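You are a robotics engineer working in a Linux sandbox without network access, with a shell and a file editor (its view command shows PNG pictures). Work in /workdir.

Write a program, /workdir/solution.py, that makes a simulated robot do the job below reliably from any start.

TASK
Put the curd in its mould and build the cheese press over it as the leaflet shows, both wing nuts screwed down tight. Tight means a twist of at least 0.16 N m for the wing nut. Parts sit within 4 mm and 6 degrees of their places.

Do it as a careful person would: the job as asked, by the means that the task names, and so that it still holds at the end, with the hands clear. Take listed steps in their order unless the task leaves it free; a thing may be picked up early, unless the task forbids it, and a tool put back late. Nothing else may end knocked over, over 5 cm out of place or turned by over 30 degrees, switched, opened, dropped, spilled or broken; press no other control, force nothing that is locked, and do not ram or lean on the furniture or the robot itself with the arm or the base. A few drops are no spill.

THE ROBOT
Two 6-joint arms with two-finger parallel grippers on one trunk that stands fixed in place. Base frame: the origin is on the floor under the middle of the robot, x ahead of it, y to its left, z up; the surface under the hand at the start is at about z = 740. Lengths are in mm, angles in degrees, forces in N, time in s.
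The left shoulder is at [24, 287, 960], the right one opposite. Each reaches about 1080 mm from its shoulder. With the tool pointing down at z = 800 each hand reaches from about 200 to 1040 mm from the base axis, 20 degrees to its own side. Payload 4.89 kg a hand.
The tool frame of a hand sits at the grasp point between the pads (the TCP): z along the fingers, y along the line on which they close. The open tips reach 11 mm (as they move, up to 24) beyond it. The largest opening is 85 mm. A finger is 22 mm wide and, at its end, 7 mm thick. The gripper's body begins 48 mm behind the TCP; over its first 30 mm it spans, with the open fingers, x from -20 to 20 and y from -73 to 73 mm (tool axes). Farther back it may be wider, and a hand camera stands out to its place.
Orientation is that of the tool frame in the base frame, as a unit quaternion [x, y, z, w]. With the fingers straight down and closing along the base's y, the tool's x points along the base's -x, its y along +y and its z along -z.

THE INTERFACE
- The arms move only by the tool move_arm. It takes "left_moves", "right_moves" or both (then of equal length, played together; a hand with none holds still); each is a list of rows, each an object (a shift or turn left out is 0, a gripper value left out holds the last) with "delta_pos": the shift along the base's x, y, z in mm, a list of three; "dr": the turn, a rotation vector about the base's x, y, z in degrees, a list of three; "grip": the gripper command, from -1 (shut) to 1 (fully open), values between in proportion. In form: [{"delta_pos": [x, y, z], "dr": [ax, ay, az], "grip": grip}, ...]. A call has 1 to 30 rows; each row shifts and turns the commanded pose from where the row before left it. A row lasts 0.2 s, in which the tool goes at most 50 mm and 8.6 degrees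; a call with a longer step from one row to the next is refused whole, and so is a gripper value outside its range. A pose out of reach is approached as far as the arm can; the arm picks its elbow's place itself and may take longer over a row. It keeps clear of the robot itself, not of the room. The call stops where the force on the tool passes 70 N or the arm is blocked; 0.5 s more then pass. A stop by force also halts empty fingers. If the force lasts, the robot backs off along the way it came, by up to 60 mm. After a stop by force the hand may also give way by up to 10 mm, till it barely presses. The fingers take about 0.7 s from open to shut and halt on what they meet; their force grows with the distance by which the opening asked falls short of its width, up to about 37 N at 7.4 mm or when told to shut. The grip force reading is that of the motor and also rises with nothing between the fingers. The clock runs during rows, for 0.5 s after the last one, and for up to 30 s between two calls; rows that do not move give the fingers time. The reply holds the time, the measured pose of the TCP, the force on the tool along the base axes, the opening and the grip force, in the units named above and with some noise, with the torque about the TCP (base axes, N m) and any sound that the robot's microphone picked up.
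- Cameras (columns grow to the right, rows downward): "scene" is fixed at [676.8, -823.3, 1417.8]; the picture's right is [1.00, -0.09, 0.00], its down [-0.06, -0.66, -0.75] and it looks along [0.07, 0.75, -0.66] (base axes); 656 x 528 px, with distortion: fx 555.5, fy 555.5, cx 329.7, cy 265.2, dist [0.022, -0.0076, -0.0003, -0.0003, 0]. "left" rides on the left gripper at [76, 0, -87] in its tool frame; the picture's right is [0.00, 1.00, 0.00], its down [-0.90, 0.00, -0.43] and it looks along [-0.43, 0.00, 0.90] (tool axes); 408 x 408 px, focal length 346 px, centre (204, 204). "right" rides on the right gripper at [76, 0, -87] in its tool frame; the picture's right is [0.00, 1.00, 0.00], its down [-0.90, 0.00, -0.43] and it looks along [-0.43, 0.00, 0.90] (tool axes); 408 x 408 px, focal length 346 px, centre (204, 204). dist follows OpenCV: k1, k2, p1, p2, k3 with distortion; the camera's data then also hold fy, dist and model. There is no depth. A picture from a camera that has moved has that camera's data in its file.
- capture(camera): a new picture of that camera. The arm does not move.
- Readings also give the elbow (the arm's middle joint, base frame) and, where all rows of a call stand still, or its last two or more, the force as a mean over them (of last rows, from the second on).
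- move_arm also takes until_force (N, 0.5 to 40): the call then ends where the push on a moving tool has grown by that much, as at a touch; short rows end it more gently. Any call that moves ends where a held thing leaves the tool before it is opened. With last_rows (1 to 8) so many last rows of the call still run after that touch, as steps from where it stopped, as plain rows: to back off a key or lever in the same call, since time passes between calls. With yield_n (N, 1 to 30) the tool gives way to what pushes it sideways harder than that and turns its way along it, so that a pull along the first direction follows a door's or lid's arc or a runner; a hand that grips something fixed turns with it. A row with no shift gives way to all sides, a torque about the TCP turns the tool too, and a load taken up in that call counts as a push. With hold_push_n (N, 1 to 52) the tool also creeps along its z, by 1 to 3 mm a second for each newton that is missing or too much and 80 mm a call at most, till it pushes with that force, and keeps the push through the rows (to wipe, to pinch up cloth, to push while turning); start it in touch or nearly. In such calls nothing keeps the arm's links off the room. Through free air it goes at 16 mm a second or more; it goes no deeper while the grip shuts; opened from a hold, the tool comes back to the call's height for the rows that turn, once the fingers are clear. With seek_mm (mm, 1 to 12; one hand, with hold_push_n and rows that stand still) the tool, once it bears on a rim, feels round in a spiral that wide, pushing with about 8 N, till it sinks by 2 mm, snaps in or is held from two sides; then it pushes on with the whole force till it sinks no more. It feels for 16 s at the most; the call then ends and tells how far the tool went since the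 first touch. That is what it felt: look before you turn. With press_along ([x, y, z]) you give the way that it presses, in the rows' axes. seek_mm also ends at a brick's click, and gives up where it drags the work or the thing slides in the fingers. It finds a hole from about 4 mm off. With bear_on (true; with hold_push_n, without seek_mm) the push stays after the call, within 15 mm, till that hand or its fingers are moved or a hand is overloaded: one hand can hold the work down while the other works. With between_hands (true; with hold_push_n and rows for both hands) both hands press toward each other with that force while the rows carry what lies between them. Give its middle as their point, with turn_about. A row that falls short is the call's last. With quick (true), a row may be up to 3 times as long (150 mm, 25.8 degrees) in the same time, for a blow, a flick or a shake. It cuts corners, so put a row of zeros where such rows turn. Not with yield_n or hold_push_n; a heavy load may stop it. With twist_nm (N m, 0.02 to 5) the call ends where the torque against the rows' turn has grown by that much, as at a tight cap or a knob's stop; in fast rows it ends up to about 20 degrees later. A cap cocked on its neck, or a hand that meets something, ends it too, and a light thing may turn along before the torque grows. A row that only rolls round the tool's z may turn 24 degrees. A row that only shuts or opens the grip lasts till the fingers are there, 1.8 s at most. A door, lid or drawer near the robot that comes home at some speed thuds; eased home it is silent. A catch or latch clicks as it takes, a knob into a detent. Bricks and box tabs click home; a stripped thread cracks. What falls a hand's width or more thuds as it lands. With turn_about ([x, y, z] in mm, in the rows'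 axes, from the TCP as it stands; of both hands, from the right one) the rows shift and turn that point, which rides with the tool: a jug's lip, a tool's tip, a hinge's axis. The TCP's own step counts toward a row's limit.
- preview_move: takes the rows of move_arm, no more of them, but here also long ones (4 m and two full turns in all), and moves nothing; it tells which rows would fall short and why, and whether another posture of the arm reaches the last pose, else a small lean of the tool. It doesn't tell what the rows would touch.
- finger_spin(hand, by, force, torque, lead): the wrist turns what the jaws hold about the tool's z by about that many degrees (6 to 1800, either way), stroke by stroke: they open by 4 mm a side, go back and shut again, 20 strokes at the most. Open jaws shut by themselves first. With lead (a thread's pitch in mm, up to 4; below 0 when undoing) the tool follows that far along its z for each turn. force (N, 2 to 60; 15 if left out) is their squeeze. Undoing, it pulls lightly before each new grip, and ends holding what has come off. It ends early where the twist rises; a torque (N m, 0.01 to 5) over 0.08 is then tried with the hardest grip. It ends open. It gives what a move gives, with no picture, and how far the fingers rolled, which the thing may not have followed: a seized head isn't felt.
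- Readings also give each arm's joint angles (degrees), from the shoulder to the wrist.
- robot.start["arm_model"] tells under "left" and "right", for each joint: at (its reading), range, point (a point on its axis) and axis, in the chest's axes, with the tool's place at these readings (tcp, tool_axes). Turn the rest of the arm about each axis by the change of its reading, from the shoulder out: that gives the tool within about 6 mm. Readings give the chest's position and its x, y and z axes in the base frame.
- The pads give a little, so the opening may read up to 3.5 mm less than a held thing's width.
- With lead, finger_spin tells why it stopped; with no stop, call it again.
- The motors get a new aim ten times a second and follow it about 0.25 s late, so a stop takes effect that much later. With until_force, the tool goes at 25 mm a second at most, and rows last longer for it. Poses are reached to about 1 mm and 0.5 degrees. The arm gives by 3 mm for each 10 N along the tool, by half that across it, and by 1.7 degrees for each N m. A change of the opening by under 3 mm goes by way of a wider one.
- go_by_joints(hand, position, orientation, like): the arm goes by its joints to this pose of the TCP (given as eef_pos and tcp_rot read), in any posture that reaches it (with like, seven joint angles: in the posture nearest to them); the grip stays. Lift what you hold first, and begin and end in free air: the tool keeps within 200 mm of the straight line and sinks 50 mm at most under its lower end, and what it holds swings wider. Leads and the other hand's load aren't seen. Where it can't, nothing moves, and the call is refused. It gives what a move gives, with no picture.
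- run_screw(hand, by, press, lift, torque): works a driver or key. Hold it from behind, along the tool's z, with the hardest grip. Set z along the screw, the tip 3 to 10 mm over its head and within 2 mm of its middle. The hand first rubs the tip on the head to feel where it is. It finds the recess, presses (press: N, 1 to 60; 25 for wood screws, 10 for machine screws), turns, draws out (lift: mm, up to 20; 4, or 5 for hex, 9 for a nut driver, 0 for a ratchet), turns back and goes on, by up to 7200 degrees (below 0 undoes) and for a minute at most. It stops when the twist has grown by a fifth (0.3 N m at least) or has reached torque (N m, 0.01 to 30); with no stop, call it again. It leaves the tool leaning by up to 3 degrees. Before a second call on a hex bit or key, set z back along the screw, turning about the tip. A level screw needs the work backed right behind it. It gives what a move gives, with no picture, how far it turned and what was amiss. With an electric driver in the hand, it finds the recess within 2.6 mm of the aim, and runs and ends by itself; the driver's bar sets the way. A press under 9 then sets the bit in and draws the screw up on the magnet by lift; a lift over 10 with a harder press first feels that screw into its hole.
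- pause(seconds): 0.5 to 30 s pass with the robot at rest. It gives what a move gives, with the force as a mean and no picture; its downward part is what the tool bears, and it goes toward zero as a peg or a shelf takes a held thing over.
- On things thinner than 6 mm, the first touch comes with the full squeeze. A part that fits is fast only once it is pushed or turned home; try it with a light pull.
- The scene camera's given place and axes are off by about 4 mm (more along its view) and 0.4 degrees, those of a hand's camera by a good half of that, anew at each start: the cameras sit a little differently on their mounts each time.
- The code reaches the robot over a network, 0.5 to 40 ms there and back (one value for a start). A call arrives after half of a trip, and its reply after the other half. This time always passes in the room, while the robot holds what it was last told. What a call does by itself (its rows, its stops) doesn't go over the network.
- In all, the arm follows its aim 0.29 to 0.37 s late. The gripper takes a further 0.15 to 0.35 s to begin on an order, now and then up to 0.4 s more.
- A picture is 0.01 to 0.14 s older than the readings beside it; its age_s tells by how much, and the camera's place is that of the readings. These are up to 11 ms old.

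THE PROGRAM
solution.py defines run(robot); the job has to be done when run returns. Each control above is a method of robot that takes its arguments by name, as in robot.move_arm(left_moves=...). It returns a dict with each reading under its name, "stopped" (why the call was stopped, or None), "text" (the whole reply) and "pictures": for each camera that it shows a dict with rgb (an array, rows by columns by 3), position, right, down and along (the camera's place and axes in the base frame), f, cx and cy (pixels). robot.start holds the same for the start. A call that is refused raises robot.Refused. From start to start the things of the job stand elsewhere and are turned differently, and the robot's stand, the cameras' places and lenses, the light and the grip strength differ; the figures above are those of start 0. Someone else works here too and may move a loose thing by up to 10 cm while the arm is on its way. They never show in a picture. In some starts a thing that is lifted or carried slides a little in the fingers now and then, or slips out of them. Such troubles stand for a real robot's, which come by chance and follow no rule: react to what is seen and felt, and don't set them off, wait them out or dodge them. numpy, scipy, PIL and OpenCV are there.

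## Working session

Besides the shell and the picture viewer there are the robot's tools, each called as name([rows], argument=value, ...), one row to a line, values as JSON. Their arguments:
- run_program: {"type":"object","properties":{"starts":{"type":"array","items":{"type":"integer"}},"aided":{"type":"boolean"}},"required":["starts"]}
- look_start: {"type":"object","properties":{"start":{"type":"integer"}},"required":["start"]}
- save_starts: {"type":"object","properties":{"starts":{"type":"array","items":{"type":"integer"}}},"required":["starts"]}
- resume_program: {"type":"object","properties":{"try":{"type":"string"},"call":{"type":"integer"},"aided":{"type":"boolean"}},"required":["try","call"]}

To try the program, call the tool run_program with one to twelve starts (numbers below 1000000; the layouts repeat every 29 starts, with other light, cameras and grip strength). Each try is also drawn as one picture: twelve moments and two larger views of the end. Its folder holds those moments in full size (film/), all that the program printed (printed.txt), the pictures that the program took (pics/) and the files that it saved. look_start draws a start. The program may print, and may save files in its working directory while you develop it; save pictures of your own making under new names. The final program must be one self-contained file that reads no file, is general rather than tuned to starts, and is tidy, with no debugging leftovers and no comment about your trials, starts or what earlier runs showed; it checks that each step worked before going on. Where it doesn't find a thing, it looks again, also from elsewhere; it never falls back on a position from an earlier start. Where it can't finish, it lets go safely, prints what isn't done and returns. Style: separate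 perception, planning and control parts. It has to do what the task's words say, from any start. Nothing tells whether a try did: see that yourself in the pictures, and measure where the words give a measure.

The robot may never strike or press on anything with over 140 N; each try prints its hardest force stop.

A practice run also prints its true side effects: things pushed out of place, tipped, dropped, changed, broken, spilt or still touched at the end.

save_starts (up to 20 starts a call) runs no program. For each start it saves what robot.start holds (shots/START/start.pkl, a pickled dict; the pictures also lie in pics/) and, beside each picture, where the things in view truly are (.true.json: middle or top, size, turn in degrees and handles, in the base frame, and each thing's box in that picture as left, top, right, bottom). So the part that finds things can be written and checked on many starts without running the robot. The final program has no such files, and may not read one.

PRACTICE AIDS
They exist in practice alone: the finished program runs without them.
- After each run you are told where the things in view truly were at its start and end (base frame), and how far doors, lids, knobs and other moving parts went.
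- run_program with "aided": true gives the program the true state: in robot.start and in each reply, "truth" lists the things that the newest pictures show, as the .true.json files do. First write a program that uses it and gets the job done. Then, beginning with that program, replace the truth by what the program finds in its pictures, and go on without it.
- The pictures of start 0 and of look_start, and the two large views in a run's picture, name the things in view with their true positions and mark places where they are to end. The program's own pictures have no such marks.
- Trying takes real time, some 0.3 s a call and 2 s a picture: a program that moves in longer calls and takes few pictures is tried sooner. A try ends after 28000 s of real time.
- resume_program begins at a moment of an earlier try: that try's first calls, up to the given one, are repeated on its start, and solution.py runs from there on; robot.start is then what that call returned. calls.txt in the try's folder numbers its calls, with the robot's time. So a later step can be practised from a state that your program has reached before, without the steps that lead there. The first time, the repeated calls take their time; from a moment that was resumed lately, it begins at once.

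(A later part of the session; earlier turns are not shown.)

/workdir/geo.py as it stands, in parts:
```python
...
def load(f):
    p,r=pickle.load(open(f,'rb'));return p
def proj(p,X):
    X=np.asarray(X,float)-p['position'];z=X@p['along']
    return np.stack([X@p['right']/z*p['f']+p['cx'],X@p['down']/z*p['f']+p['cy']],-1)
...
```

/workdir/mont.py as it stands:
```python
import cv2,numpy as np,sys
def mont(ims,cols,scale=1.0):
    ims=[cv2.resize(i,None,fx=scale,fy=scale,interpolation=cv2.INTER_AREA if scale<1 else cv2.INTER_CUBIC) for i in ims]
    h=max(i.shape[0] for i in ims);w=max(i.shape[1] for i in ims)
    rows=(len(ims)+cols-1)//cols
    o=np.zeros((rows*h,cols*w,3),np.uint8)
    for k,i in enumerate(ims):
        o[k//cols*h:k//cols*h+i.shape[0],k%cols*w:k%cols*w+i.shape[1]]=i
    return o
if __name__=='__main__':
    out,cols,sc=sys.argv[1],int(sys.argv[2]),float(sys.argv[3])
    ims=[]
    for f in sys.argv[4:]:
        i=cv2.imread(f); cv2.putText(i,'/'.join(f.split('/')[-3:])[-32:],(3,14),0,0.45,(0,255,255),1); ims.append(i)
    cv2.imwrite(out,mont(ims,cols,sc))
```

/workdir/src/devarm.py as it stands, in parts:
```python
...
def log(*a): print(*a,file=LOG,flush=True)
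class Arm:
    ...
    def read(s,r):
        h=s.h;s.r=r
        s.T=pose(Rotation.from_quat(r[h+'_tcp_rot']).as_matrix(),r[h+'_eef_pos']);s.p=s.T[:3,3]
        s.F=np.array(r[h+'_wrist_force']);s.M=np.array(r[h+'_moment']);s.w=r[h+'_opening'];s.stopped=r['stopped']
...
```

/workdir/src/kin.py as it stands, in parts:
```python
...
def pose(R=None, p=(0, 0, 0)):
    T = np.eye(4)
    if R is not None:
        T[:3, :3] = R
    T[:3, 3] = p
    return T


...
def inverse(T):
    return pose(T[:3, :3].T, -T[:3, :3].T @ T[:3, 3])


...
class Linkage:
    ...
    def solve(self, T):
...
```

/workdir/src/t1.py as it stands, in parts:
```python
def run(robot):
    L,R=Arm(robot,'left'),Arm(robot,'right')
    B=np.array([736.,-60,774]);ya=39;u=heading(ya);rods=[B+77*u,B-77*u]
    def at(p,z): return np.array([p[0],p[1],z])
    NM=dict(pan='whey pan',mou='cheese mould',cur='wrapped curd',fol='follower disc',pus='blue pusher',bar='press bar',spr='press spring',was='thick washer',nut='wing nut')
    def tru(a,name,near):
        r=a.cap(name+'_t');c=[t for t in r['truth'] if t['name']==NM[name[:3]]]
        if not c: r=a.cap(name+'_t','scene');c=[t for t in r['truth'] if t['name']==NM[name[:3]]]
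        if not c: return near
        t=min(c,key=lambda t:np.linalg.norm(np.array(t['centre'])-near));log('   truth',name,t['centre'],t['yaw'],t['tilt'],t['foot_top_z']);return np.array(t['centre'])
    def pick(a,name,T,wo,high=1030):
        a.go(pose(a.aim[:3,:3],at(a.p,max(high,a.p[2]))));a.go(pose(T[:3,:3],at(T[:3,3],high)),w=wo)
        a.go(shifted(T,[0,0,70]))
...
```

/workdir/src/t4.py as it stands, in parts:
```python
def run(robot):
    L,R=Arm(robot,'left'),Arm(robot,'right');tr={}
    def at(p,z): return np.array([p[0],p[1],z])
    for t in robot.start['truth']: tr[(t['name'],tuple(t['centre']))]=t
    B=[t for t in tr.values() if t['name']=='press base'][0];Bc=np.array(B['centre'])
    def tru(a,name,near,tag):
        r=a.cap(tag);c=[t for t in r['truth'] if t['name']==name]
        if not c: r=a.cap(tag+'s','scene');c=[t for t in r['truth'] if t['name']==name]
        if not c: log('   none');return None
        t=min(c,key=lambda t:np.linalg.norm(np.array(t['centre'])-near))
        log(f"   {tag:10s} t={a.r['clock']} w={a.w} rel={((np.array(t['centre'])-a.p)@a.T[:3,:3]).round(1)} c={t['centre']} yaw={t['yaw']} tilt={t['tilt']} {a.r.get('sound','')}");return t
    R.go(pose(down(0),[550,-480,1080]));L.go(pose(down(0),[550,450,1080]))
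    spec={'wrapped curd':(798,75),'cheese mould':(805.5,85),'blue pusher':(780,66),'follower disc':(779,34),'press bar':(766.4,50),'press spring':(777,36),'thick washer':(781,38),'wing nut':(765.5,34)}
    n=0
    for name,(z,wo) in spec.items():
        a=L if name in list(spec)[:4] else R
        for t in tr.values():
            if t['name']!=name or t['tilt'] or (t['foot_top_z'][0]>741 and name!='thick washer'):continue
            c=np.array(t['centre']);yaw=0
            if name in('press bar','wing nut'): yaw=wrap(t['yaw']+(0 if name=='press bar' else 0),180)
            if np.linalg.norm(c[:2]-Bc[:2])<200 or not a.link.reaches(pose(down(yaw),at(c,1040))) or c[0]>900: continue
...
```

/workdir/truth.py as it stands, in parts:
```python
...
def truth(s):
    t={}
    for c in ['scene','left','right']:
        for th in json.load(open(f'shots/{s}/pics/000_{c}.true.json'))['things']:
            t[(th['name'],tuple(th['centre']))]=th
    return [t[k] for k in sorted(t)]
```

View /workdir/tmp/m.png

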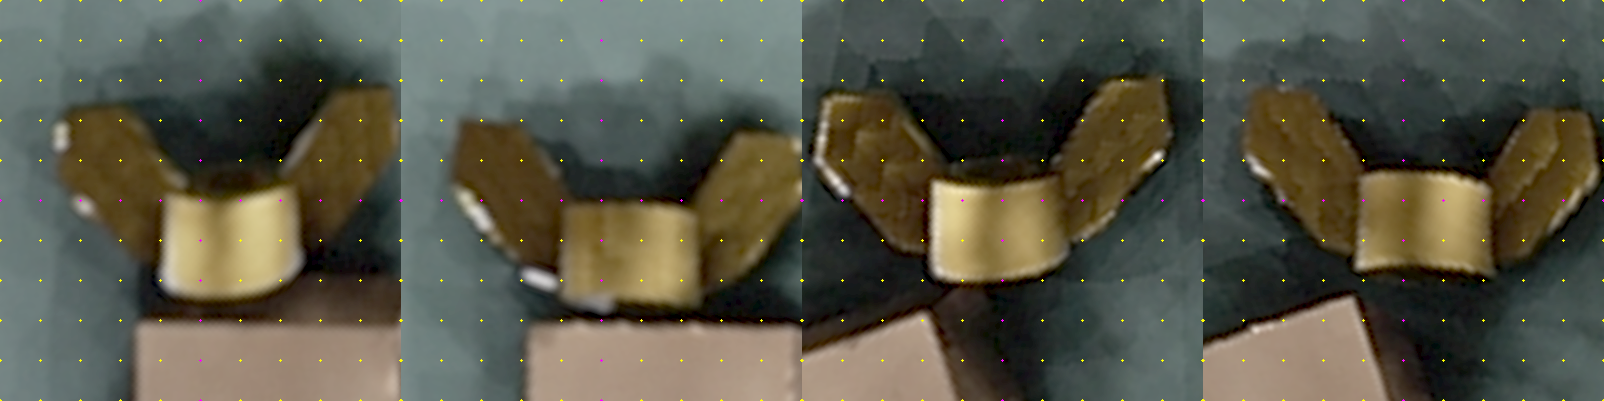

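```bash
cd /workdir && cat > tmp/colstat.py <<'E'
import json,glob,cv2,numpy as np,sys
sys.path.insert(0,'.')
from geo import *
rng=np.random.default_rng(0)
def pts(t):
    n=t['name'];c=np.array(t['centre']);a=np.radians(t['yaw']);u=np.array([np.cos(a),np.sin(a),0]);v=np.array([-np.sin(a),np.cos(a),0]);N=150
    x,y=rng.uniform(-1,1,(2,N,1));th=rng.uniform(0,6.3,(N,1));r=np.sqrt(rng.uniform(0,1,(N,1)));d=r*(np.cos(th)*u+np.sin(th)*v);b=c*[1,1,0]
    Z=np.array([0,0,1.])
    if n=='press base':return b+x*95*u+y*54*v+774*Z
    if n=='peg board':return b+x*90*u+y*42*v+750*Z
    if n=='press bar':return b+x*65*u+y*10*v+756*Z
    if n=='whey pan':return b+d*45+761*Z
    if n=='curd saucer':return b+d*50+752*Z
    if n=='cheese mould':return b+d*28+rng.uniform(745,810,(N,1))*Z
    if n=='wrapped curd':return b+d*22+rng.uniform(745,790,(N,1))*Z
    if n=='follower disc':return b+d*24+750*Z
    if n=='blue pusher':return b+d*17+760*Z
    if n=='press spring':return c+d*4
    if n=='thick washer':return b+d/r*9+763*Z
    if n=='wing nut' and t['tilt']<10:return c+d/r*5
S={}
for d in sorted(glob.glob('runs/01[12]_start*')):
    tr=json.load(open(d+'/truth.json'))
    for h in 'LR':
        P=[load(f'{d}/sv{h}{k}.pkl') for k in range(4)]
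        im=np.concatenate([p['rgb'][:260].reshape(-1,3) for p in P]).astype(float);g=im[(im[:,1]>im[:,0]*1.12)&(im[:,1]>50)];tab=np.median(g,0)
        if h=='R':print(d[9:],tab,end=' | ')
        for p in P:
            I=cv2.GaussianBlur(p['rgb'].astype(np.float32),(0,0),0.8)
            l=np.log((I+4)/(tab+4));F=np.stack([l[...,0]-l[...,1],l[...,2]-l[...,1],l[...,1]],-1)
            m=(I[...,1]>I[...,0]*1.05);m[260:]=False;S.setdefault('table',[]).append(F[m][::300])
            S.setdefault('finger',[]).append(F[330:400:5,10:30:5].reshape(-1,3))
            for t in tr:
                X=pts(t)
                if X is None:continue
                uv=proj(p,X).round().astype(int);ok=(uv>=0).all(1)&(uv[:,0]<408)&(uv[:,1]<260)
                S.setdefault(t['name'],[]).append(F[uv[ok,1],uv[ok,0]])
print()
W=np.zeros((900,1500,3),np.uint8);cols=[(0,255,0),(128,128,128),(0,0,255),(255,0,0),(0,255,255),(255,0,255),(255,255,0),(255,255,255),(0,128,255),(128,0,255),(255,128,0),(0,255,128),(128,255,255),(200,200,0)]
for i,(k,v) in enumerate(S.items()):
    v=np.concatenate(v);print(f'{k:14s}',len(v),*[np.percentile(v[:,j],[3,15,50,85,97]).round(2) for j in range(3)])
    for a,b,l in v[rng.permutation(len(v))[:1200]]:
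        W[np.clip(int(450-b*380),0,899),np.clip(int(200+a*330),0,749)]=cols[i];W[np.clip(int(350-l*250),0,899),np.clip(int(950+a*330),750,1499)]=cols[i]
    cv2.putText(W,k,(600,20+18*i),0,0.5,cols[i],1)
cv2.imwrite('tmp/m.png',cv2.dilate(W,np.ones((2,2))))
E
python3 tmp/colstat.py
```

```text
start11 [69. 89. 83.] | start16 [ 81. 102.  99.] | start17 [ 85. 107. 106.] | start19 [78. 97. 94.] | start21 [77. 98. 97.] | start3 [79. 97. 97.] | start30 [66. 87. 88.] | start33 [67. 89. 93.] | start35 [62. 83. 84.] | start37 [ 79. 101. 101.] | start38 [79. 98. 95.] | start39 [73. 94. 98.] | start42 [ 88. 110. 113.] | start43 [ 78. 106. 106.] | start47 [ 87. 109. 107.] | start49 [76. 98. 99.] | start56 [ 78. 102. 102.] | start58 [68. 89. 90.] | 
table          33462 [-0.06 -0.02 -0.    0.02  0.2 ] [-0.1  -0.03 -0.    0.02  0.08] [-1.09 -0.46 -0.04  0.14  0.38]
finger         8064 [0.09 0.14 0.18 0.22 0.28] [-0.08  0.    0.17  0.23  0.29] [-2.7  -2.39 -1.58 -0.52  0.37]
press base     5193 [0.33 0.53 0.6  0.67 0.75] [-0.83 -0.42 -0.26 -0.13  0.  ] [-1.7  -1.2  -0.75 -0.37 -0.1 ]
whey pan       5126 [0.17 0.18 0.21 0.23 0.25] [-0.04 -0.    0.1   0.17  0.19] [-0.67 -0.44 -0.07  0.43  0.88]
cheese mould   5600 [0.17 0.19 0.21 0.22 0.23] [-0.01  0.04  0.06  0.08  0.1 ] [-1.57 -0.85 -0.08  0.76  0.97]
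wrapped curd   4846 [0.25 0.26 0.27 0.29 0.31] [-0.36 -0.26 -0.21 -0.18 -0.15] [-0.36 -0.05  0.25  0.56  0.74]
follower disc  4595 [0.43 0.46 0.49 0.53 0.6 ] [-0.45 -0.32 -0.26 -0.21 -0.17] [-1.   -0.67 -0.28 -0.02  0.24]
blue pusher    4206 [-0.51 -0.41 -0.3  -0.16  0.06] [0.41 0.49 0.56 0.63 0.92] [-2.61 -1.5  -0.37 -0.16 -0.02]
press bar      9305 [0.43 0.44 0.46 0.48 0.5 ] [-0.25 -0.24 -0.22 -0.2  -0.17] [-0.34 -0.15 -0.03  0.1   0.29]
press spring   10730 [0.53 0.83 1.26 1.6  1.85] [-0.05 -0.01  0.08  0.16  0.22] [-3.18 -2.77 -1.64 -0.82 -0.44]
thick washer   12859 [0.19 0.2  0.23 0.25 0.38] [-0.08 -0.05  0.07  0.11  0.14] [-1.64 -0.76 -0.35 -0.07  0.17]
wing nut       7136 [0.21 0.41 0.49 0.62 0.77] [-1.02 -0.87 -0.66 -0.48 -0.21] [-2.3  -1.52 -0.82 -0.2   0.2 ]
peg board      6464 [0.22 0.39 0.51 0.6  0.69] [-0.28 -0.18 -0.07  0.03  0.11] [-2.2  -1.65 -1.17 -0.78 -0.27]
curd saucer    4856 [0.18 0.19 0.2  0.21 0.23] [0.04 0.09 0.13 0.15 0.17] [-0.14  0.14  0.42  0.65  0.79]
```

View /workdir/tmp/m.png

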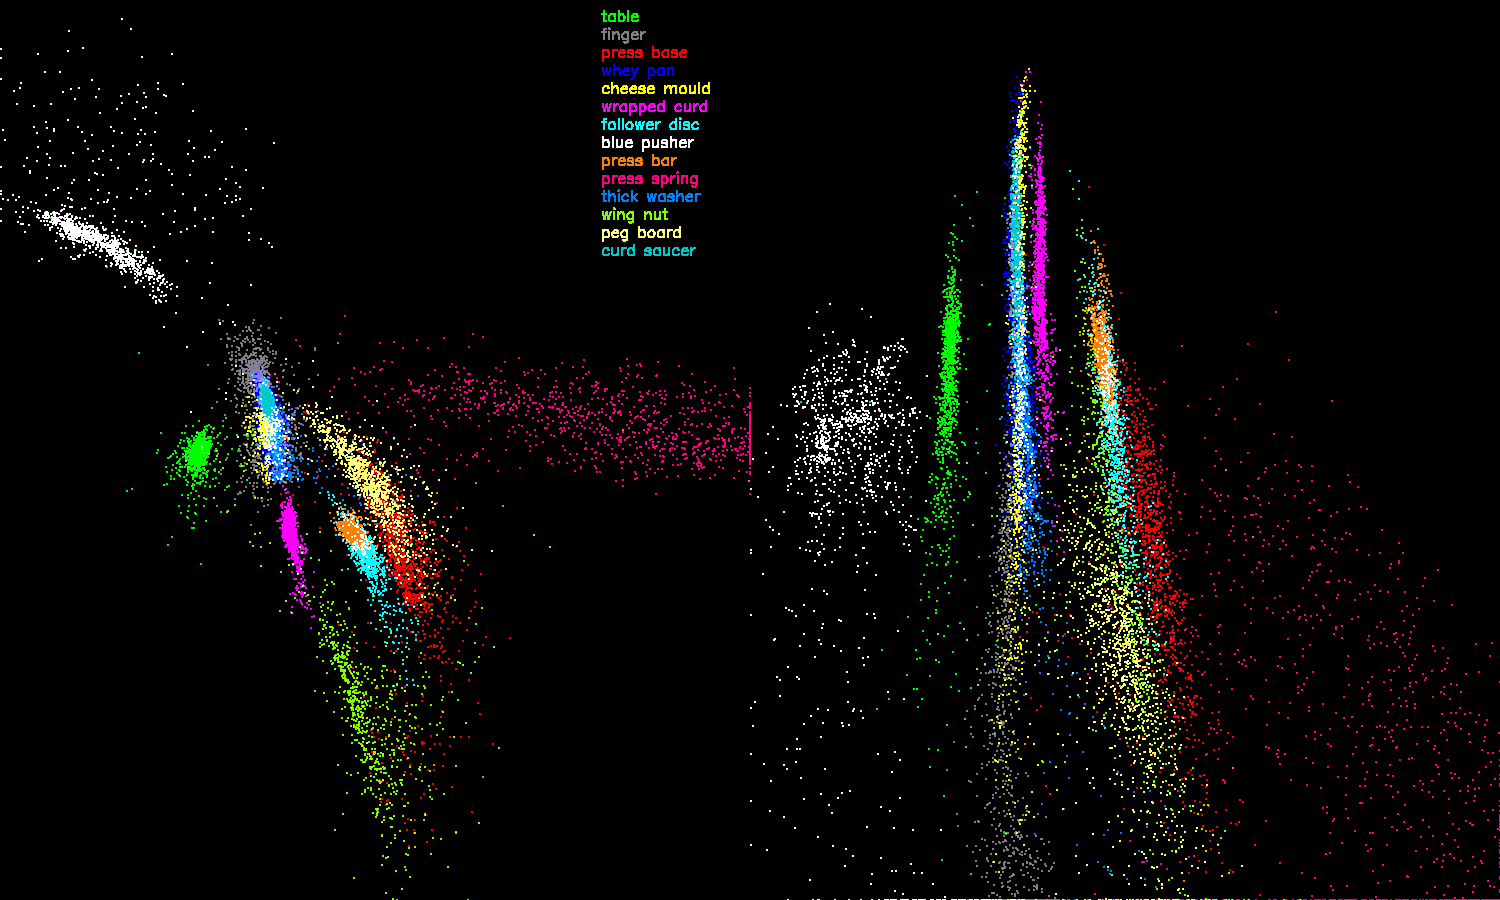

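```bash
cd /workdir && python3 - <<'E'
import pickle,numpy as np
exec(open('src/kin.py').read())
for s in range(0,40,6):
    d=pickle.load(open(f'shots/{s}/start.pkl','rb'))
    for h in('left','right'):
        p=d['pictures'][h];T=pose(Rotation.from_quat(d[h+'_tcp_rot']).as_matrix(),d[h+'_eef_pos']);C=pose(np.stack([p['right'],p['down'],p['along']],1),p['position']);M=inverse(T)@C
        print(s,h,M[:3,3].round(1),M[:3,2].round(3),p['f'],p['cx'],[k for k in p if k not in('rgb','position','right','down','along','f','cx','cy')],end=' | ')
    print(d['chest position'])
print([k for k in d])
print({k:(v if k!='joints' else [(j['point'],j['axis'],j['range']) for j in v][:2]) for k,v in d['arm_model']['left'].items()})
E
```

```text
0 left [ 73.7   0.1 -86.7] [-0.43   0.     0.903] 345.9 204.0 ['age_s'] | 0 right [ 75.2   0.1 -86.7] [-0.43   0.001  0.903] 345.9 204.0 ['age_s'] | [0.1, -0.3, 960.0]
6 left [ 77.4   1.4 -86.4] [-0.432  0.001  0.902] 345.9 204.0 ['age_s'] | 6 right [ 76.3   0.3 -86.8] [-0.432  0.001  0.902] 345.9 204.0 ['age_s'] | [0.0, -0.1, 959.9]
12 left [ 77.2   1.2 -86.6] [-0.43  -0.002  0.903] 345.9 204.0 ['age_s'] | 12 right [ 76.2   0.  -86.6] [-0.43  -0.002  0.903] 345.9 204.0 ['age_s'] | [-0.1, 0.1, 960.1]
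18 left [ 76.2  -1.4 -86.5] [-0.43  -0.002  0.903] 345.9 204.0 ['age_s'] | 18 right [ 75.4  -0.5 -86.9] [-0.43  -0.002  0.903] 345.9 204.0 ['age_s'] | [0.1, 0.1, 960.0]
24 left [ 75.8   2.2 -86.3] [-0.43  -0.001  0.903] 345.9 204.0 ['age_s'] | 24 right [ 76.1   0.2 -86.7] [-0.431  0.     0.902] 345.9 204.0 ['age_s'] | [-0.1, -0.1, 959.9]
30 left [ 75.7  -1.4 -86.7] [-0.43   0.     0.903] 345.9 204.0 ['age_s'] | 30 right [ 75.5  -0.6 -87.1] [-0.43   0.     0.903] 345.9 204.0 ['age_s'] | [-0.1, -0.0, 960.0]
36 left [ 76.    1.2 -86.4] [-0.43   0.     0.903] 345.9 204.0 ['age_s'] | 36 right [ 75.8   0.3 -86.8] [-0.43  -0.     0.903] 345.9 204.0 ['age_s'] | [0.0, 0.0, 960.1]
['stopped', 'text', 'clock', 'left_eef_pos', 'left_tcp_rot', 'left_wrist_force', 'left_moment', 'left_opening', 'left_grasp_force', 'left_joint angles', 'left_elbow', 'right_eef_pos', 'right_tcp_rot', 'right_wrist_force', 'right_moment', 'right_opening', 'right_grasp_force', 'right_joint angles', 'right_elbow', 'chest position', 'chest axes', 'pictures', 'arm_model']
{'at': [6.26, 15.39, 0.0, 79.16, 94.55, 90.0, 6.25], 'range': [[-170.0, 170.0], [-95.0, 112.0], [0.0, 0.0], [2.0, 164.0], [-66.0, 273.0], [-170.0, 170.0], [-175.0, 175.0]], 'point': [[60.0, 420.0, 0.0], [44.9, 282.8, 0.0], [44.9, 282.8, 0.0], [171.3, 400.7, 409.8], [559.8, 358.1, 378.7], [545.9, 231.9, 378.7], [645.3, 220.9, 278.7]], 'axis': [[0.0, 0.0, -1.0], [0.1091, 0.994, 0.0], [0.0, 0.0, 0.0], [0.1091, 0.994, 0.0], [-0.1091, -0.994, 0.0], [0.994, -0.1091, 0.0001], [-0.0001, 0.0001, 1.0]], 'slides': [False, False, False, False, False, False, False], 'tcp': [645.3, 220.9, 136.7], 'tool_axes': [[-1.0, 0.0002, -0.0001], [0.0002, 1.0, -0.0001], [0.0001, -0.0001, -1.0]]}
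```

```bash
cd /workdir && python3 - <<'E'
import pickle,numpy as np,re
exec(open('src/kin.py').read())
p,r=pickle.load(open('runs/014_start12/sher2c.pkl','rb'));print(list(r),r['text'][:400])
L=open('runs/013_start24/log.txt').read()
for n,tag in(('nut0_c','touch        t=398'),):
    p,r=pickle.load(open(f'runs/013_start24/{n}.pkl','rb'));print(p['position'],p['right'],p['down'],p['along'],[l for l in L.split('\n') if l.startswith(tag)][0][:60])
import glob
for d in ['runs/014_start12','runs/014_start6']:
  for f in sorted(glob.glob(d+'/*a.pkl'))+sorted(glob.glob(d+'/*c.pkl')):
    p,r=pickle.load(open(f,'rb'));tag=f.split('/')[-1][:-4]
    l=[l for l in open(d+'/log.txt') if l.strip().startswith(tag+' ')]
    if not l: continue
    rel=np.array(list(map(float,re.search(r'rel=\[(.*?)\]',l[0]).group(1).split())));c=np.array(eval(re.search(r'c=(\[.*?\])',l[0]).group(1)))
    C=np.stack([p['right'],p['down'],p['along']],1);M=np.array([[0,1,0],[-0.9028,0,-0.43],[-0.43,0,0.9028]]).T;R=C@M.T
    if np.linalg.norm(rel)<50:print(tag,((p['position']-c)@R+rel).round(1),end='; ')
  print()
E
```

```text
['stopped', 'text', 'taken', 'truth'] taken
[ 821.4  -82.3 1068.8] [-9.423e-01 -3.348e-01 -3.000e-04] [-0.3017  0.8489  0.434 ] [-0.1451  0.4091 -0.9009] touch        t=398.3 p=[796.  -11.2 982.2] aim=[0. 0. 0.] F=
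bar4a [ 76.7  -0.3 -86.7]; disc3a [ 77.    1.1 -86.2]; nut7a [ 76.3  -0.7 -87. ]; ould1a [ 77.1   1.5 -86.7]; ring5a [ 76.3   0.2 -86.6]; sher2a [ 77.    1.2 -86.5]; sher6a [ 76.4   0.4 -86.6]; bar4c [ 76.4   0.  -86.6]; disc3c [ 77.    1.2 -86.5]; ould1c [ 76.9   1.3 -86.4]; sher2c [ 77.1   1.2 -86.5]; 
bar4a [ 76.3   0.6 -86.7]; disc3a [ 77.2   1.5 -86.8]; ould1a [ 77.4   1.1 -86.8]; ring5a [ 75.9   0.3 -86.8]; sher2a [ 77.3   1.4 -86.5]; sher6a [ 76.1   0.2 -86.8]; disc3c [ 77.3   0.9 -86.8]; ould1c [ 77.    1.3 -86.6]; ring5c [ 76.    0.3 -86.8]; sher2c [ 77.3   1.3 -86.5]; 
```

```bash
mkdir -p /workdir/src && cd /workdir && cat > src/a_head.py <<'E'
"""Builds a cheese press over the curd, as the leaflet shows.

The file has five parts: geometry, the catalogue of the press's parts, perception (pictures to
poses), planning (poses to grasps, viewpoints and routes) and control (the arms and the job).
Lengths are in mm, angles in degrees, forces in N; a pose is a 4 x 4 matrix in the base frame.
"""
from dataclasses import dataclass, field
from itertools import product

import cv2
import numpy as np
from scipy import ndimage
from scipy.spatial import ConvexHull
from scipy.spatial.transform import Rotation

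# ------------------------------------------------------------------------------------------------
# Geometry
# ------------------------------------------------------------------------------------------------

UP = np.array([0.0, 0.0, 1.0])
FLAT = np.array([1.0, 1.0, 0.0])


def unit(v):
    v = np.asarray(v, float)
    return v / np.maximum(np.linalg.norm(v, axis=-1, keepdims=True), 1e-9)


def spin(axis, degrees):
    return Rotation.from_rotvec(unit(axis) * degrees, degrees=True).as_matrix()


def turn_between(before, after):
    """The rotation vector that takes one attitude into another."""
    return Rotation.from_matrix(after @ before.T).as_rotvec(degrees=True)


def heading(degrees):
    return np.array([np.cos(np.radians(degrees)), np.sin(np.radians(degrees)), 0.0])


def bearing(v):
    return np.degrees(np.arctan2(v[1], v[0]))


def angle(a, b):
    return np.degrees(np.arccos(np.clip(unit(a) @ unit(b), -1, 1)))


def apart(a, b):
    """The distance between points as seen from above."""
    return np.linalg.norm(np.asarray(a)[..., :2] - np.asarray(b)[..., :2], axis=-1)


def pose(attitude=np.eye(3), position=(0, 0, 0)):
    T = np.eye(4)
    T[:3, :3], T[:3, 3] = attitude, position
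    return T


def shifted(T, by):
    return pose(T[:3, :3], T[:3, 3] + by)


def turned(T, attitude, about):
    """The pose T after a turn about a point."""
    return pose(attitude @ T[:3, :3], about + attitude @ (T[:3, 3] - about))


def place(T, points):
    return np.asarray(points, float) @ T[:3, :3].T + T[:3, 3]


def inverse(T):
    return pose(T[:3, :3].T, -T[:3, :3].T @ T[:3, 3])


def down(yaw):
    """The tool pointing down; at yaw 0 its camera is on the side of the robot."""
    return spin(UP, yaw) @ np.diag([-1.0, 1.0, -1.0])


def lathe(*profile, at=(0, 0), sides=36):
    """The corners of a turned shape with the given (radius, height) profile."""
    rim = np.array([heading(360 * i / sides) for i in range(sides)])
    return np.concatenate([rim * radius + [*at, z] for radius, z in profile])


def block(xs, ys, zs):
    return np.array(list(product(xs, ys, zs)), float)


class Solid:
    """A shape made of convex pieces, with sample points along all of its edges.

    marks are circles drawn on level faces: (radius, height, +1 on top or -1 below, x).
    A hollow solid is open at its top, so that what stands inside can be seen through there.
    """

    def __init__(self, pieces, marks=(), spacing=4.0, hollow=False):
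        self.pieces, self.hollow, self.planes, samples = pieces, hollow, [], []
        for corners in pieces:
            hull = ConvexHull(corners)
            self.planes.append(np.unique(hull.equations.round(5), axis=0))
            for one, neighbours in enumerate(hull.neighbors):
                for other in neighbours[neighbours > one]:
                    faces = hull.equations[[one, other]]
                    if faces[0, :3] @ faces[1, :3] < 0.9999:
                        ends = np.intersect1d(hull.simplices[one], hull.simplices[other])
                        samples += self._along(*corners[ends], faces, spacing)
        for radius, z, side, x in marks:
            rim = lathe((radius / 0.99, z), at=(x, 0), sides=22)
            for a, b in zip(rim, np.roll(rim, 1, axis=0)):
                samples += self._along(a, b, np.array([[0, 0, side, -side * z]] * 2), 99)
        self.points, self.tangents, self.faces, self.lengths = map(np.array, zip(*samples))
        bend = np.sum(self.faces[:, 0, :3] * self.faces[:, 1, :3], axis=1)
        self.sharp = (bend < 0.85) | (bend > 0.9999)
        self.outward = unit(self.faces[:, :, :3].sum(axis=1))
        self.corners = np.concatenate(pieces)
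        self.middle = (self.corners.min(axis=0) + self.corners.max(axis=0)) / 2
        self.radius = np.linalg.norm(self.corners - self.middle, axis=1).max()

    @staticmethod
    def _along(a, b, faces, spacing):
        length = np.linalg.norm(b - a)
        count = max(1, round(length / spacing))
        return [(a + (b - a) * (i + 0.5) / count, (b - a) / length, faces, length / count)
                for i in range(count)]

    def edges_seen(self, eyes):
        """For eyes in the solid's frame: which samples are on its outline, and which on creases."""
        facing = (eyes @ self.faces.reshape(-1, 4)[:, :3].T + self.faces[..., 3].ravel()) > 0
        one, other = facing[..., 0::2], facing[..., 1::2]
        return one ^ other, one & other & self.sharp

    def hides(self, points, eye):
        """Which of the points the solid hides from the eye (all in the solid's frame)."""
        hidden = np.zeros(len(points), bool)
        for planes in self.planes:
            start = points @ planes[:, :3].T + planes[:, 3] + 0.4
            slope = (eye - points) @ planes[:, :3].T
            cross = -start / np.where(np.abs(slope) < 1e-9, 1e-9, slope)
            enter = np.where(slope < 0, cross, 0).max(axis=1)
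            leave = np.where(slope >= 0, cross, np.inf)
            crossed = enter < np.minimum(leave.min(axis=1), 1)
            if self.hollow:
                crossed &= (enter > 0) | (planes[leave.argmin(axis=1), 2] < 0.99)
            hidden |= crossed
        return hidden


E
cat > src/b_cat.py <<'E'
# ------------------------------------------------------------------------------------------------
# Catalogue: the parts (origin in the middle of the underside, z up) and the hand
# ------------------------------------------------------------------------------------------------

TABLE = 740.0
ROD_X, ROD_TOP = 77.0, 219.0


@dataclass(eq=False)
class Kind:
    name: str
    colour: str
    solid: Solid
    round: bool = True


def wing(side):
    outline = [(6.5, 1.5), (10.5, 3.5), (21, 14.5), (20.5, 22), (13.5, 22), (6.5, 12)]
    return np.array([(side * x, y, z) for x, z in outline for y in (-1.8, 1.8)])


BASE = Kind("base", "dark wood", Solid(
    [block((-105, 105), (-62, 62), (0, 34))]
    + [lathe((4, 34), (4, ROD_TOP), at=(x, 0), sides=12) for x in (-ROD_X, ROD_X)],
    [(44, 36.5, 1, 0), (48.5, 36.5, 1, 0)], 5), round=False)
BOARD = Kind("peg board", "dark wood", Solid([block((-100, 100), (-50, 50), (0, 10))]), round=False)
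SAUCER = Kind("saucer", "grey", Solid([lathe((36, 0), (60, 16))], hollow=True))
PAN = Kind("pan", "grey", Solid([lathe((42.5, 0), (52, 21))], [(49.5, 21, 1, 0)], hollow=True))
MOULD = Kind("mould", "grey", Solid([lathe((34.5, 0), (34.5, 74))], [(31.5, 74, 1, 0)], hollow=True))
CURD = Kind("curd", "cream", Solid([lathe((24, 0), (28.5, 5), (28.5, 49), (24, 54))]))
FOLLOWER = Kind("follower", "pale wood", Solid(
    [lathe((29.5, 0), (29.5, 12)), lathe((7, 12), (7, 33), sides=18)], spacing=3))
PUSHER = Kind("pusher", "blue", Solid(
    [lathe((23, 0), (23, 36))], [(7.75, 36, 1, 0), (7.75, 0, -1, 0)], 3))
BAR = Kind("bar", "pale wood", Solid(
    [block((-98, 98), (-16, 16), (0, 16))],
    [(4.7, z, side, x) for z, side in ((16, 1), (0, -1)) for x in (-ROD_X, ROD_X)]), round=False)
SPRING = Kind("spring", "red", Solid(
    [lathe((9, 0), (9, 28), sides=24)], [(5.25, 28, 1, 0), (5.25, 0, -1, 0)], 2))
WASHER = Kind("washer", "grey", Solid(
    [lathe((12.5, 0), (12.5, 5))], [(4.3, 5, 1, 0), (4.3, 0, -1, 0)], 2.5))
NUT = Kind("wing nut", "brass", Solid(
    [lathe((8, 0), (8, 12), sides=24), wing(1), wing(-1)], [(4, 12, 1, 0)], 2), round=False)


@dataclass(eq=False)
class Thing:
    kind: Kind
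    pose: np.ndarray
    quality: float = 0.0

    @property
    def middle(self):
        return place(self.pose, self.kind.solid.middle)

    @property
    def tilt(self):
        return angle(self.pose[:3, 2], UP)


def tip_reach(opening):
    """How far the finger tips stand out beyond the TCP at this opening."""
    return -32.8 + np.sqrt(57.0 ** 2 - (opening / 2 - 5.8) ** 2)


def finger_pieces(opening):
    """The pads and knuckles at this opening, as convex pieces in the tool frame."""
    half, tip = opening / 2, tip_reach(opening)
    pad = np.concatenate([block((-11, 11), (half, half + 7), (tip,)),
                          block((-11, 11), (half, half + 12.5), (tip - 7, tip - 38))])
    knuckle = np.concatenate([block((-14, 14), (half, half + 15), (tip - 34,)),
                              block((-20, 20), (half - 4, half + 31), (tip - 45,)),
                              block((-20, 20), (0, 45 + 0.33 * opening), (-48, -78))])
    return [piece * [1, side, 1] for piece in (pad, knuckle) for side in (1, -1)]


E
cat > src/c_see.py <<'E'
# ------------------------------------------------------------------------------------------------
# Perception
# ------------------------------------------------------------------------------------------------

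# Each colour is a stretch in the plane of log(red / green) and log(blue / green), both taken
# relative to the table top, which cancels the light and the camera's colour cast.
COLOURS = {
    "table": ((0.0, 0.02), (-0.02, -0.12)),
    "grey": ((0.18, 0.2), (0.24, -0.05)),
    "cream": ((0.26, -0.16), (0.29, -0.36)),
    "pale wood": ((0.43, -0.2), (0.54, -0.35)),
    "dark wood": ((0.44, 0.0), (0.68, -0.36)),
    "brass": ((0.38, -0.46), (0.62, -1.15)),
    "red": ((0.95, 0.1), (2.2, 0.05)),
    "blue": ((-0.1, 0.5), (-0.5, 0.7)),
}


def lookup(image, uv):
    """The image's values at pixel positions of any shape."""
    flat = uv.reshape(-1, 2).astype(np.float32)
    rows = np.resize(flat, (-(-len(flat) // 1024), 1024, 2))
    values = cv2.remap(image, rows, None, cv2.INTER_LINEAR, borderMode=cv2.BORDER_REPLICATE)
    return values.reshape(-1, *image.shape[2:])[:len(flat)].reshape(*uv.shape[:-1], *image.shape[2:])


class Camera:
    """What is learnt about a hand camera: the error of its mount and the colour of the table."""

    def __init__(self):
        self.correction = np.eye(4)
        self.table_colour = None

    def learn_colour(self, views):
        pixels = np.concatenate([view.rgb[view.clear > 0] for view in views])
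        green = pixels[(pixels[:, 1] > 1.12 * pixels[:, 0]) & (pixels[:, 1] > 0.8 * pixels[:, 2])]
        self.table_colour = np.median(green[green[:, 1] >= np.percentile(green[:, 1], 25)], axis=0)


class View:
    """One picture of a hand camera, with the tool's pose and opening when it was taken."""

    def __init__(self, picture, camera, tool, opening):
        self.rgb, self.camera, self.tool = picture["rgb"].astype(np.float32), camera, tool
        axes = np.stack([picture["right"], picture["down"], picture["along"]], axis=1)
        self.given = pose(Rotation.from_matrix(axes).as_matrix(), picture["position"])
        self.focal, self.centre = picture["f"], np.array([picture["cx"], picture["cy"]]) - 0.5
        self.fingers = finger_pieces(opening)
        self.clear = np.zeros(self.rgb.shape[:2], np.float32)
        self.clear[2:-2, 2:-2] = 1
        for piece in self.fingers:
            outline = cv2.convexHull(self.project(place(tool, piece)).round().astype(np.int32))
            cv2.fillConvexPoly(self.clear, outline, 0)
            cv2.polylines(self.clear, [outline], True, 0, 13)
        red, green, blue = np.moveaxis(cv2.GaussianBlur(self.rgb, (0, 0), 0.7), -1, 0)
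        self.texture = np.dstack([(red + green + blue) / 3, 1.5 * (red - green), 1.5 * (blue - green)])
        self._shares = None

    @property
    def eye(self):
        return self.given @ self.camera.correction

    def project(self, points):
        local = place(inverse(self.eye), points)
        return local[..., :2] / np.maximum(local[..., 2:], 5) * self.focal + self.centre

    def share(self, colour):
        """For each pixel, how surely it has this colour (0 to 1)."""
        if self._shares is None:
            smooth = cv2.GaussianBlur(self.rgb, (0, 0), 0.8)
            logs = np.log((smooth + 4) / (self.camera.table_colour + 4))
            chroma = logs[..., [0, 2]] - logs[..., 1:2]
            spread = 0.06 + 1.5 / (smooth.mean(axis=2) + 4)
            misses = []
            for a, b in np.array(list(COLOURS.values()), np.float32):
                along = np.clip((chroma - a) @ (b - a) / ((b - a) @ (b - a)), 0, 1)
                misses.append(np.sum((chroma - a - along[..., None] * (b - a)) ** 2, axis=2))
            odds = np.exp((np.min(misses, axis=0) - misses) / (2 * spread ** 2))
            self._shares = dict(zip(COLOURS, (odds / odds.sum(axis=0)).astype(np.float32)))
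        return self._shares[colour]

    def across(self, points, tangents, outward):
        """Pixels of edge points, the edges' outward normals there, and pixels per mm along them."""
        uv = self.project(points)
        along = self.project(points + tangents) - uv
        normals = unit(along)[:, ::-1] * [1, -1]
        side = np.sum(normals * (self.project(points + outward) - uv), axis=1, keepdims=True)
        return uv, np.where(side < 0, -normals, normals), np.linalg.norm(along, axis=1)

    def edges_near(self, uv, normals, span):
        """The offset and the strength of the likeliest edge across each point, within span."""
        steps = np.arange(-span - 1, span + 1.01, 0.5)
        lines = uv[:, None] + steps[:, None] * normals[:, None]
        aside = normals[:, None, ::-1] * [1, -1]
        profile = sum(lookup(self.texture, lines + k * aside) for k in (-1, 0, 1)) / 3
        change = np.linalg.norm(profile[:, 2:] - profile[:, :-2], axis=2)
        change /= profile[..., 0].mean(axis=1, keepdims=True) + 25
        before, here, after = change[:, :-2], change[:, 1:-1], change[:, 2:]
        peaks = np.where((here >= before) & (here > after), here, 0)
        best = np.argmax(np.sqrt(peaks) * np.exp(-0.7 * (steps[2:-2] / span) ** 2), axis=1)
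        a, b, c = (values[np.arange(len(uv)), best] for values in (before, here, after))
        fraction = np.clip((a - c) / np.minimum(2 * (a - 2 * b + c), -1e-6), -0.5, 0.5)
        return steps[2:-2][best] + 0.5 * fraction, peaks[np.arange(len(uv)), best]


def visible_edges(thing, view, others=()):
    """Indices of the thing's edge samples that the view shows, and which are on the outline."""
    solid, eye = thing.kind.solid, view.eye[:3, 3]
    outline, crease = solid.edges_seen(place(inverse(thing.pose), eye))
    shown = np.flatnonzero(outline | crease)
    shown = shown[lookup(view.clear, view.project(place(thing.pose, solid.points[shown]))) > 0.9]
    ray = unit(thing.middle - eye)
    for other in [thing] + [other for other in others if other is not thing]:
        miss = np.linalg.norm(np.cross(other.middle - eye, ray))
        if len(shown) and miss < 1.3 * (solid.radius + other.kind.solid.radius):
            points = place(inverse(other.pose) @ thing.pose, solid.points[shown])
            shown = shown[~other.kind.solid.hides(points, place(inverse(other.pose), eye))]
    return shown, outline[shown]


def measure_edges(thing, view, shown, span):
    """World points, pixels, normals, weights, offsets and strengths of the edges in a view."""
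    solid, attitude = thing.kind.solid, thing.pose[:3, :3]
    points = place(thing.pose, solid.points[shown])
    uv, normals, scale = view.across(points, solid.tangents[shown] @ attitude.T,
                                     solid.outward[shown] @ attitude.T)
    weights = np.minimum(solid.lengths[shown] * scale / 4, 1.5)
    return (points, uv, normals, weights) + view.edges_near(uv, normals, span)


def nudged(T, twist, about=(0, 0, 0)):
    """The pose T after a small shift and turn (radians), both in its own frame."""
    step = turned(np.eye(4), Rotation.from_rotvec(twist[3:]).as_matrix(), np.asarray(about, float))
    return T @ shifted(step, twist[:3])


def fit(things, views, slack, others=(), spans=(7, 5, 4, 3, 2, 2), cameras=()):
    """Moves the things till their edges lie on the pictures' edges, and grades the result.

    slack is how far each may stray along (mm) and about (degrees) its own axes. The mounts of
    the cameras that are named are corrected along with the poses.
    """
    scale = np.array([1, 1, 1] + [np.pi / 180] * 3)
    prior = np.concatenate([slack * scale] * len(things) + [[2, 2, 2, .3, .3, .3] * scale] * len(cameras))
    strayed = np.zeros(len(prior))
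    for span in spans:
        lhs, rhs = np.diag(prior ** -2.0), -strayed * prior ** -2.0
        for (i, thing), view in product(enumerate(things), views):
            shown, _ = visible_edges(thing, view, others)
            if len(shown) < 6:
                continue
            points, uv, normals, weights, offsets, strengths = measure_edges(thing, view, shown, span)
            local = place(inverse(view.eye), points)
            pull = np.column_stack([normals * view.focal, -np.sum(normals * (uv - view.centre), axis=1)])
            pull /= local[:, 2:]
            own = pull @ view.eye[:3, :3].T @ thing.pose[:3, :3]
            levers = thing.kind.solid.points[shown] - thing.kind.solid.middle
            rows = np.zeros((len(shown), len(prior)))
            rows[:, 6 * i:6 * i + 6] = np.hstack([own, np.cross(levers, own)])
            if view.camera in cameras:
                j = 6 * (len(things) + cameras.index(view.camera))
                rows[:, j:j + 6] = -np.hstack([pull, np.cross(local, pull)])
            weights = weights * np.minimum(strengths / 0.12, 1) / (1 + (2.5 * offsets / span) ** 2)
            lhs += rows.T @ (rows * weights[:, None])
            rhs += rows.T @ (offsets * weights)
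        step = np.linalg.solve(lhs, rhs)
        strayed += step
        for thing, twist in zip(things, step.reshape(-1, 6)):
            thing.pose = nudged(thing.pose, twist, thing.kind.solid.middle)
        for camera, twist in zip(cameras, step.reshape(-1, 6)[len(things):]):
            camera.correction = nudged(camera.correction, twist)
    for thing in things:
        thing.quality = grade(thing, views, others)


def grade(thing, views, others=()):
    """How well the pictures bear out the thing at its pose (0 to 1), by edges and by colour."""
    edges, colours = np.array([0.0, 3.0]), np.array([0.0, 1.0])
    for view in views:
        shown, outline = visible_edges(thing, view, others)
        if len(shown) >= 6:
            _, uv, normals, weights, offsets, strengths = measure_edges(thing, view, shown, 2)
            found = np.minimum(strengths / 0.1, 1) * np.exp(-(offsets / 1.5) ** 2)
            inside = lookup(view.share(thing.kind.colour), uv - 2.5 * normals)
            edges += found @ weights, weights.sum()
            colours += inside @ (weights * outline), weights @ outline
    return edges[0] / edges[1] * min(1.0, colours[0] / colours[1] / 0.6)


E
cat > dev.py <<'E'
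import glob,json,pickle,time,sys
for _f in sorted(glob.glob('/workdir/src/[a-f]_*.py')): exec(compile(open(_f).read(),_f,'exec'))
from mont import mont
np.set_printoptions(precision=2,suppress=True,linewidth=200)
NM={'press base':BASE,'peg board':BOARD,'curd saucer':SAUCER,'whey pan':PAN,'cheese mould':MOULD,'wrapped curd':CURD,'follower disc':FOLLOWER,'blue pusher':PUSHER,'press bar':BAR,'press spring':SPRING,'thick washer':WASHER,'wing nut':NUT}
MOUNT=pose(np.array([[0,1,0],[-0.9028,0,-0.43],[-0.43,0,0.9028]]).T,[76,0,-86.7])
def oldview(f,cam,w=85):
    p=pickle.load(open(f,'rb'))[0];C=pose(np.stack([p['right'],p['down'],p['along']],1),p['position'])
    v=View(p,cam,C@inverse(MOUNT),w);v.name=f;return v
def tthing(t):
    k=NM[t['name']];c=np.array(t['centre'],float);z=t['foot_top_z'][0]
    return Thing(k,pose(spin(UP,t['yaw']),[c[0],c[1],z if not t['tilt'] else c[2]-k.solid.middle[2]]))
def dataset(d):
    cl,cr=Camera(),Camera()
    sv=[oldview(f'{d}/sv{h}{k}.pkl',c) for h,c in(('L',cl),('R',cr)) for k in range(4)]
    cl.learn_colour(sv[:4]);cr.learn_colour(sv[4:])
    cal=[oldview(f'{d}/cal{h}{k}.pkl',c) for h,c in(('l',cl),('r',cr)) for k in range(3)]
    tr=[t for t in json.load(open(d+'/truth.json')) if t['name'] in NM]
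    return cl,cr,sv,cal,tr
def draw(v,things,others=(),s=2,box=None,mask=True):
    im=(255*(v.rgb[:,:,::-1]/255)**(1/1.4)).astype(np.uint8);im=cv2.resize(im,None,fx=s,fy=s,interpolation=cv2.INTER_CUBIC)
    if mask:
        cs,_=cv2.findContours(cv2.resize(v.clear,None,fx=s,fy=s).astype(np.uint8),cv2.RETR_LIST,cv2.CHAIN_APPROX_NONE);cv2.drawContours(im,cs,-1,(255,128,0),1)
    for t in things:
        sh,o=visible_edges(t,v,others)
        for (x,y),oo in zip((v.project(place(t.pose,t.kind.solid.points[sh]))+0.5)*s-0.5,o): cv2.circle(im,(int(round(x)),int(round(y))),1 if s>2 else 0,(0,255,255) if oo else (255,0,255),-1)
    if box is not None:
        c=(v.project(box[0])+0.5)*s;im=cv2.getRectSubPix(im,(int(box[1]*s),int(box[1]*s)),(float(round(c[0])),float(round(c[1]))))
    return im
DS=sorted(glob.glob('/workdir/runs/01[12]_start*'))
RESTING=np.array([20,20,.01,.01,.01,10]);
E
python3 - <<'E'
exec(open('dev.py').read())
cl,cr,sv,cal,tr=dataset(DS[3])
th=[tthing(t) for t in tr if not t['tilt']]
t0=time.time();fit(th,sv+cal,RESTING,th,cameras=[cl,cr]);print(time.time()-t0)
for t,u in zip(th,[t for t in tr if not t['tilt']]):print(t.kind.name,(t.middle-u['centre'])[:2],round(t.quality,2))
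for c in(cl,cr):print(c.correction[:3,3],turn_between(np.eye(3),c.correction[:3,:3]))
cv2.imwrite('tmp/m.png',mont([draw(v,th,th) for v in(sv[0],sv[7],cal[1],cal[5])],2))
E
```

```text
1.63511323928833
base [ 1.09 -0.91] 0.58
pan [ 0.31 -0.55] 0.75
mould [ 1.3  -0.56] 0.76
curd [ 0.98 -0.87] 0.79
follower [ 1.61 -1.06] 0.81
pusher [ 1.94 -0.53] 0.85
bar [1.18 0.08] 0.79
spring [ 0.86 -0.77] 0.72
washer [0.35 0.11] 0.79
bar [0.53 0.1 ] 0.87
washer [ 0.43 -0.8 ] 0.81
saucer [-0.82 -1.17] 0.63
peg board [ 0.37 -1.13] 0.68
[-0.74 -0.4   1.6 ] [ 0.3   0.17 -0.16]
[-3.74  1.93 -0.41] [0.13 0.11 0.16]
```

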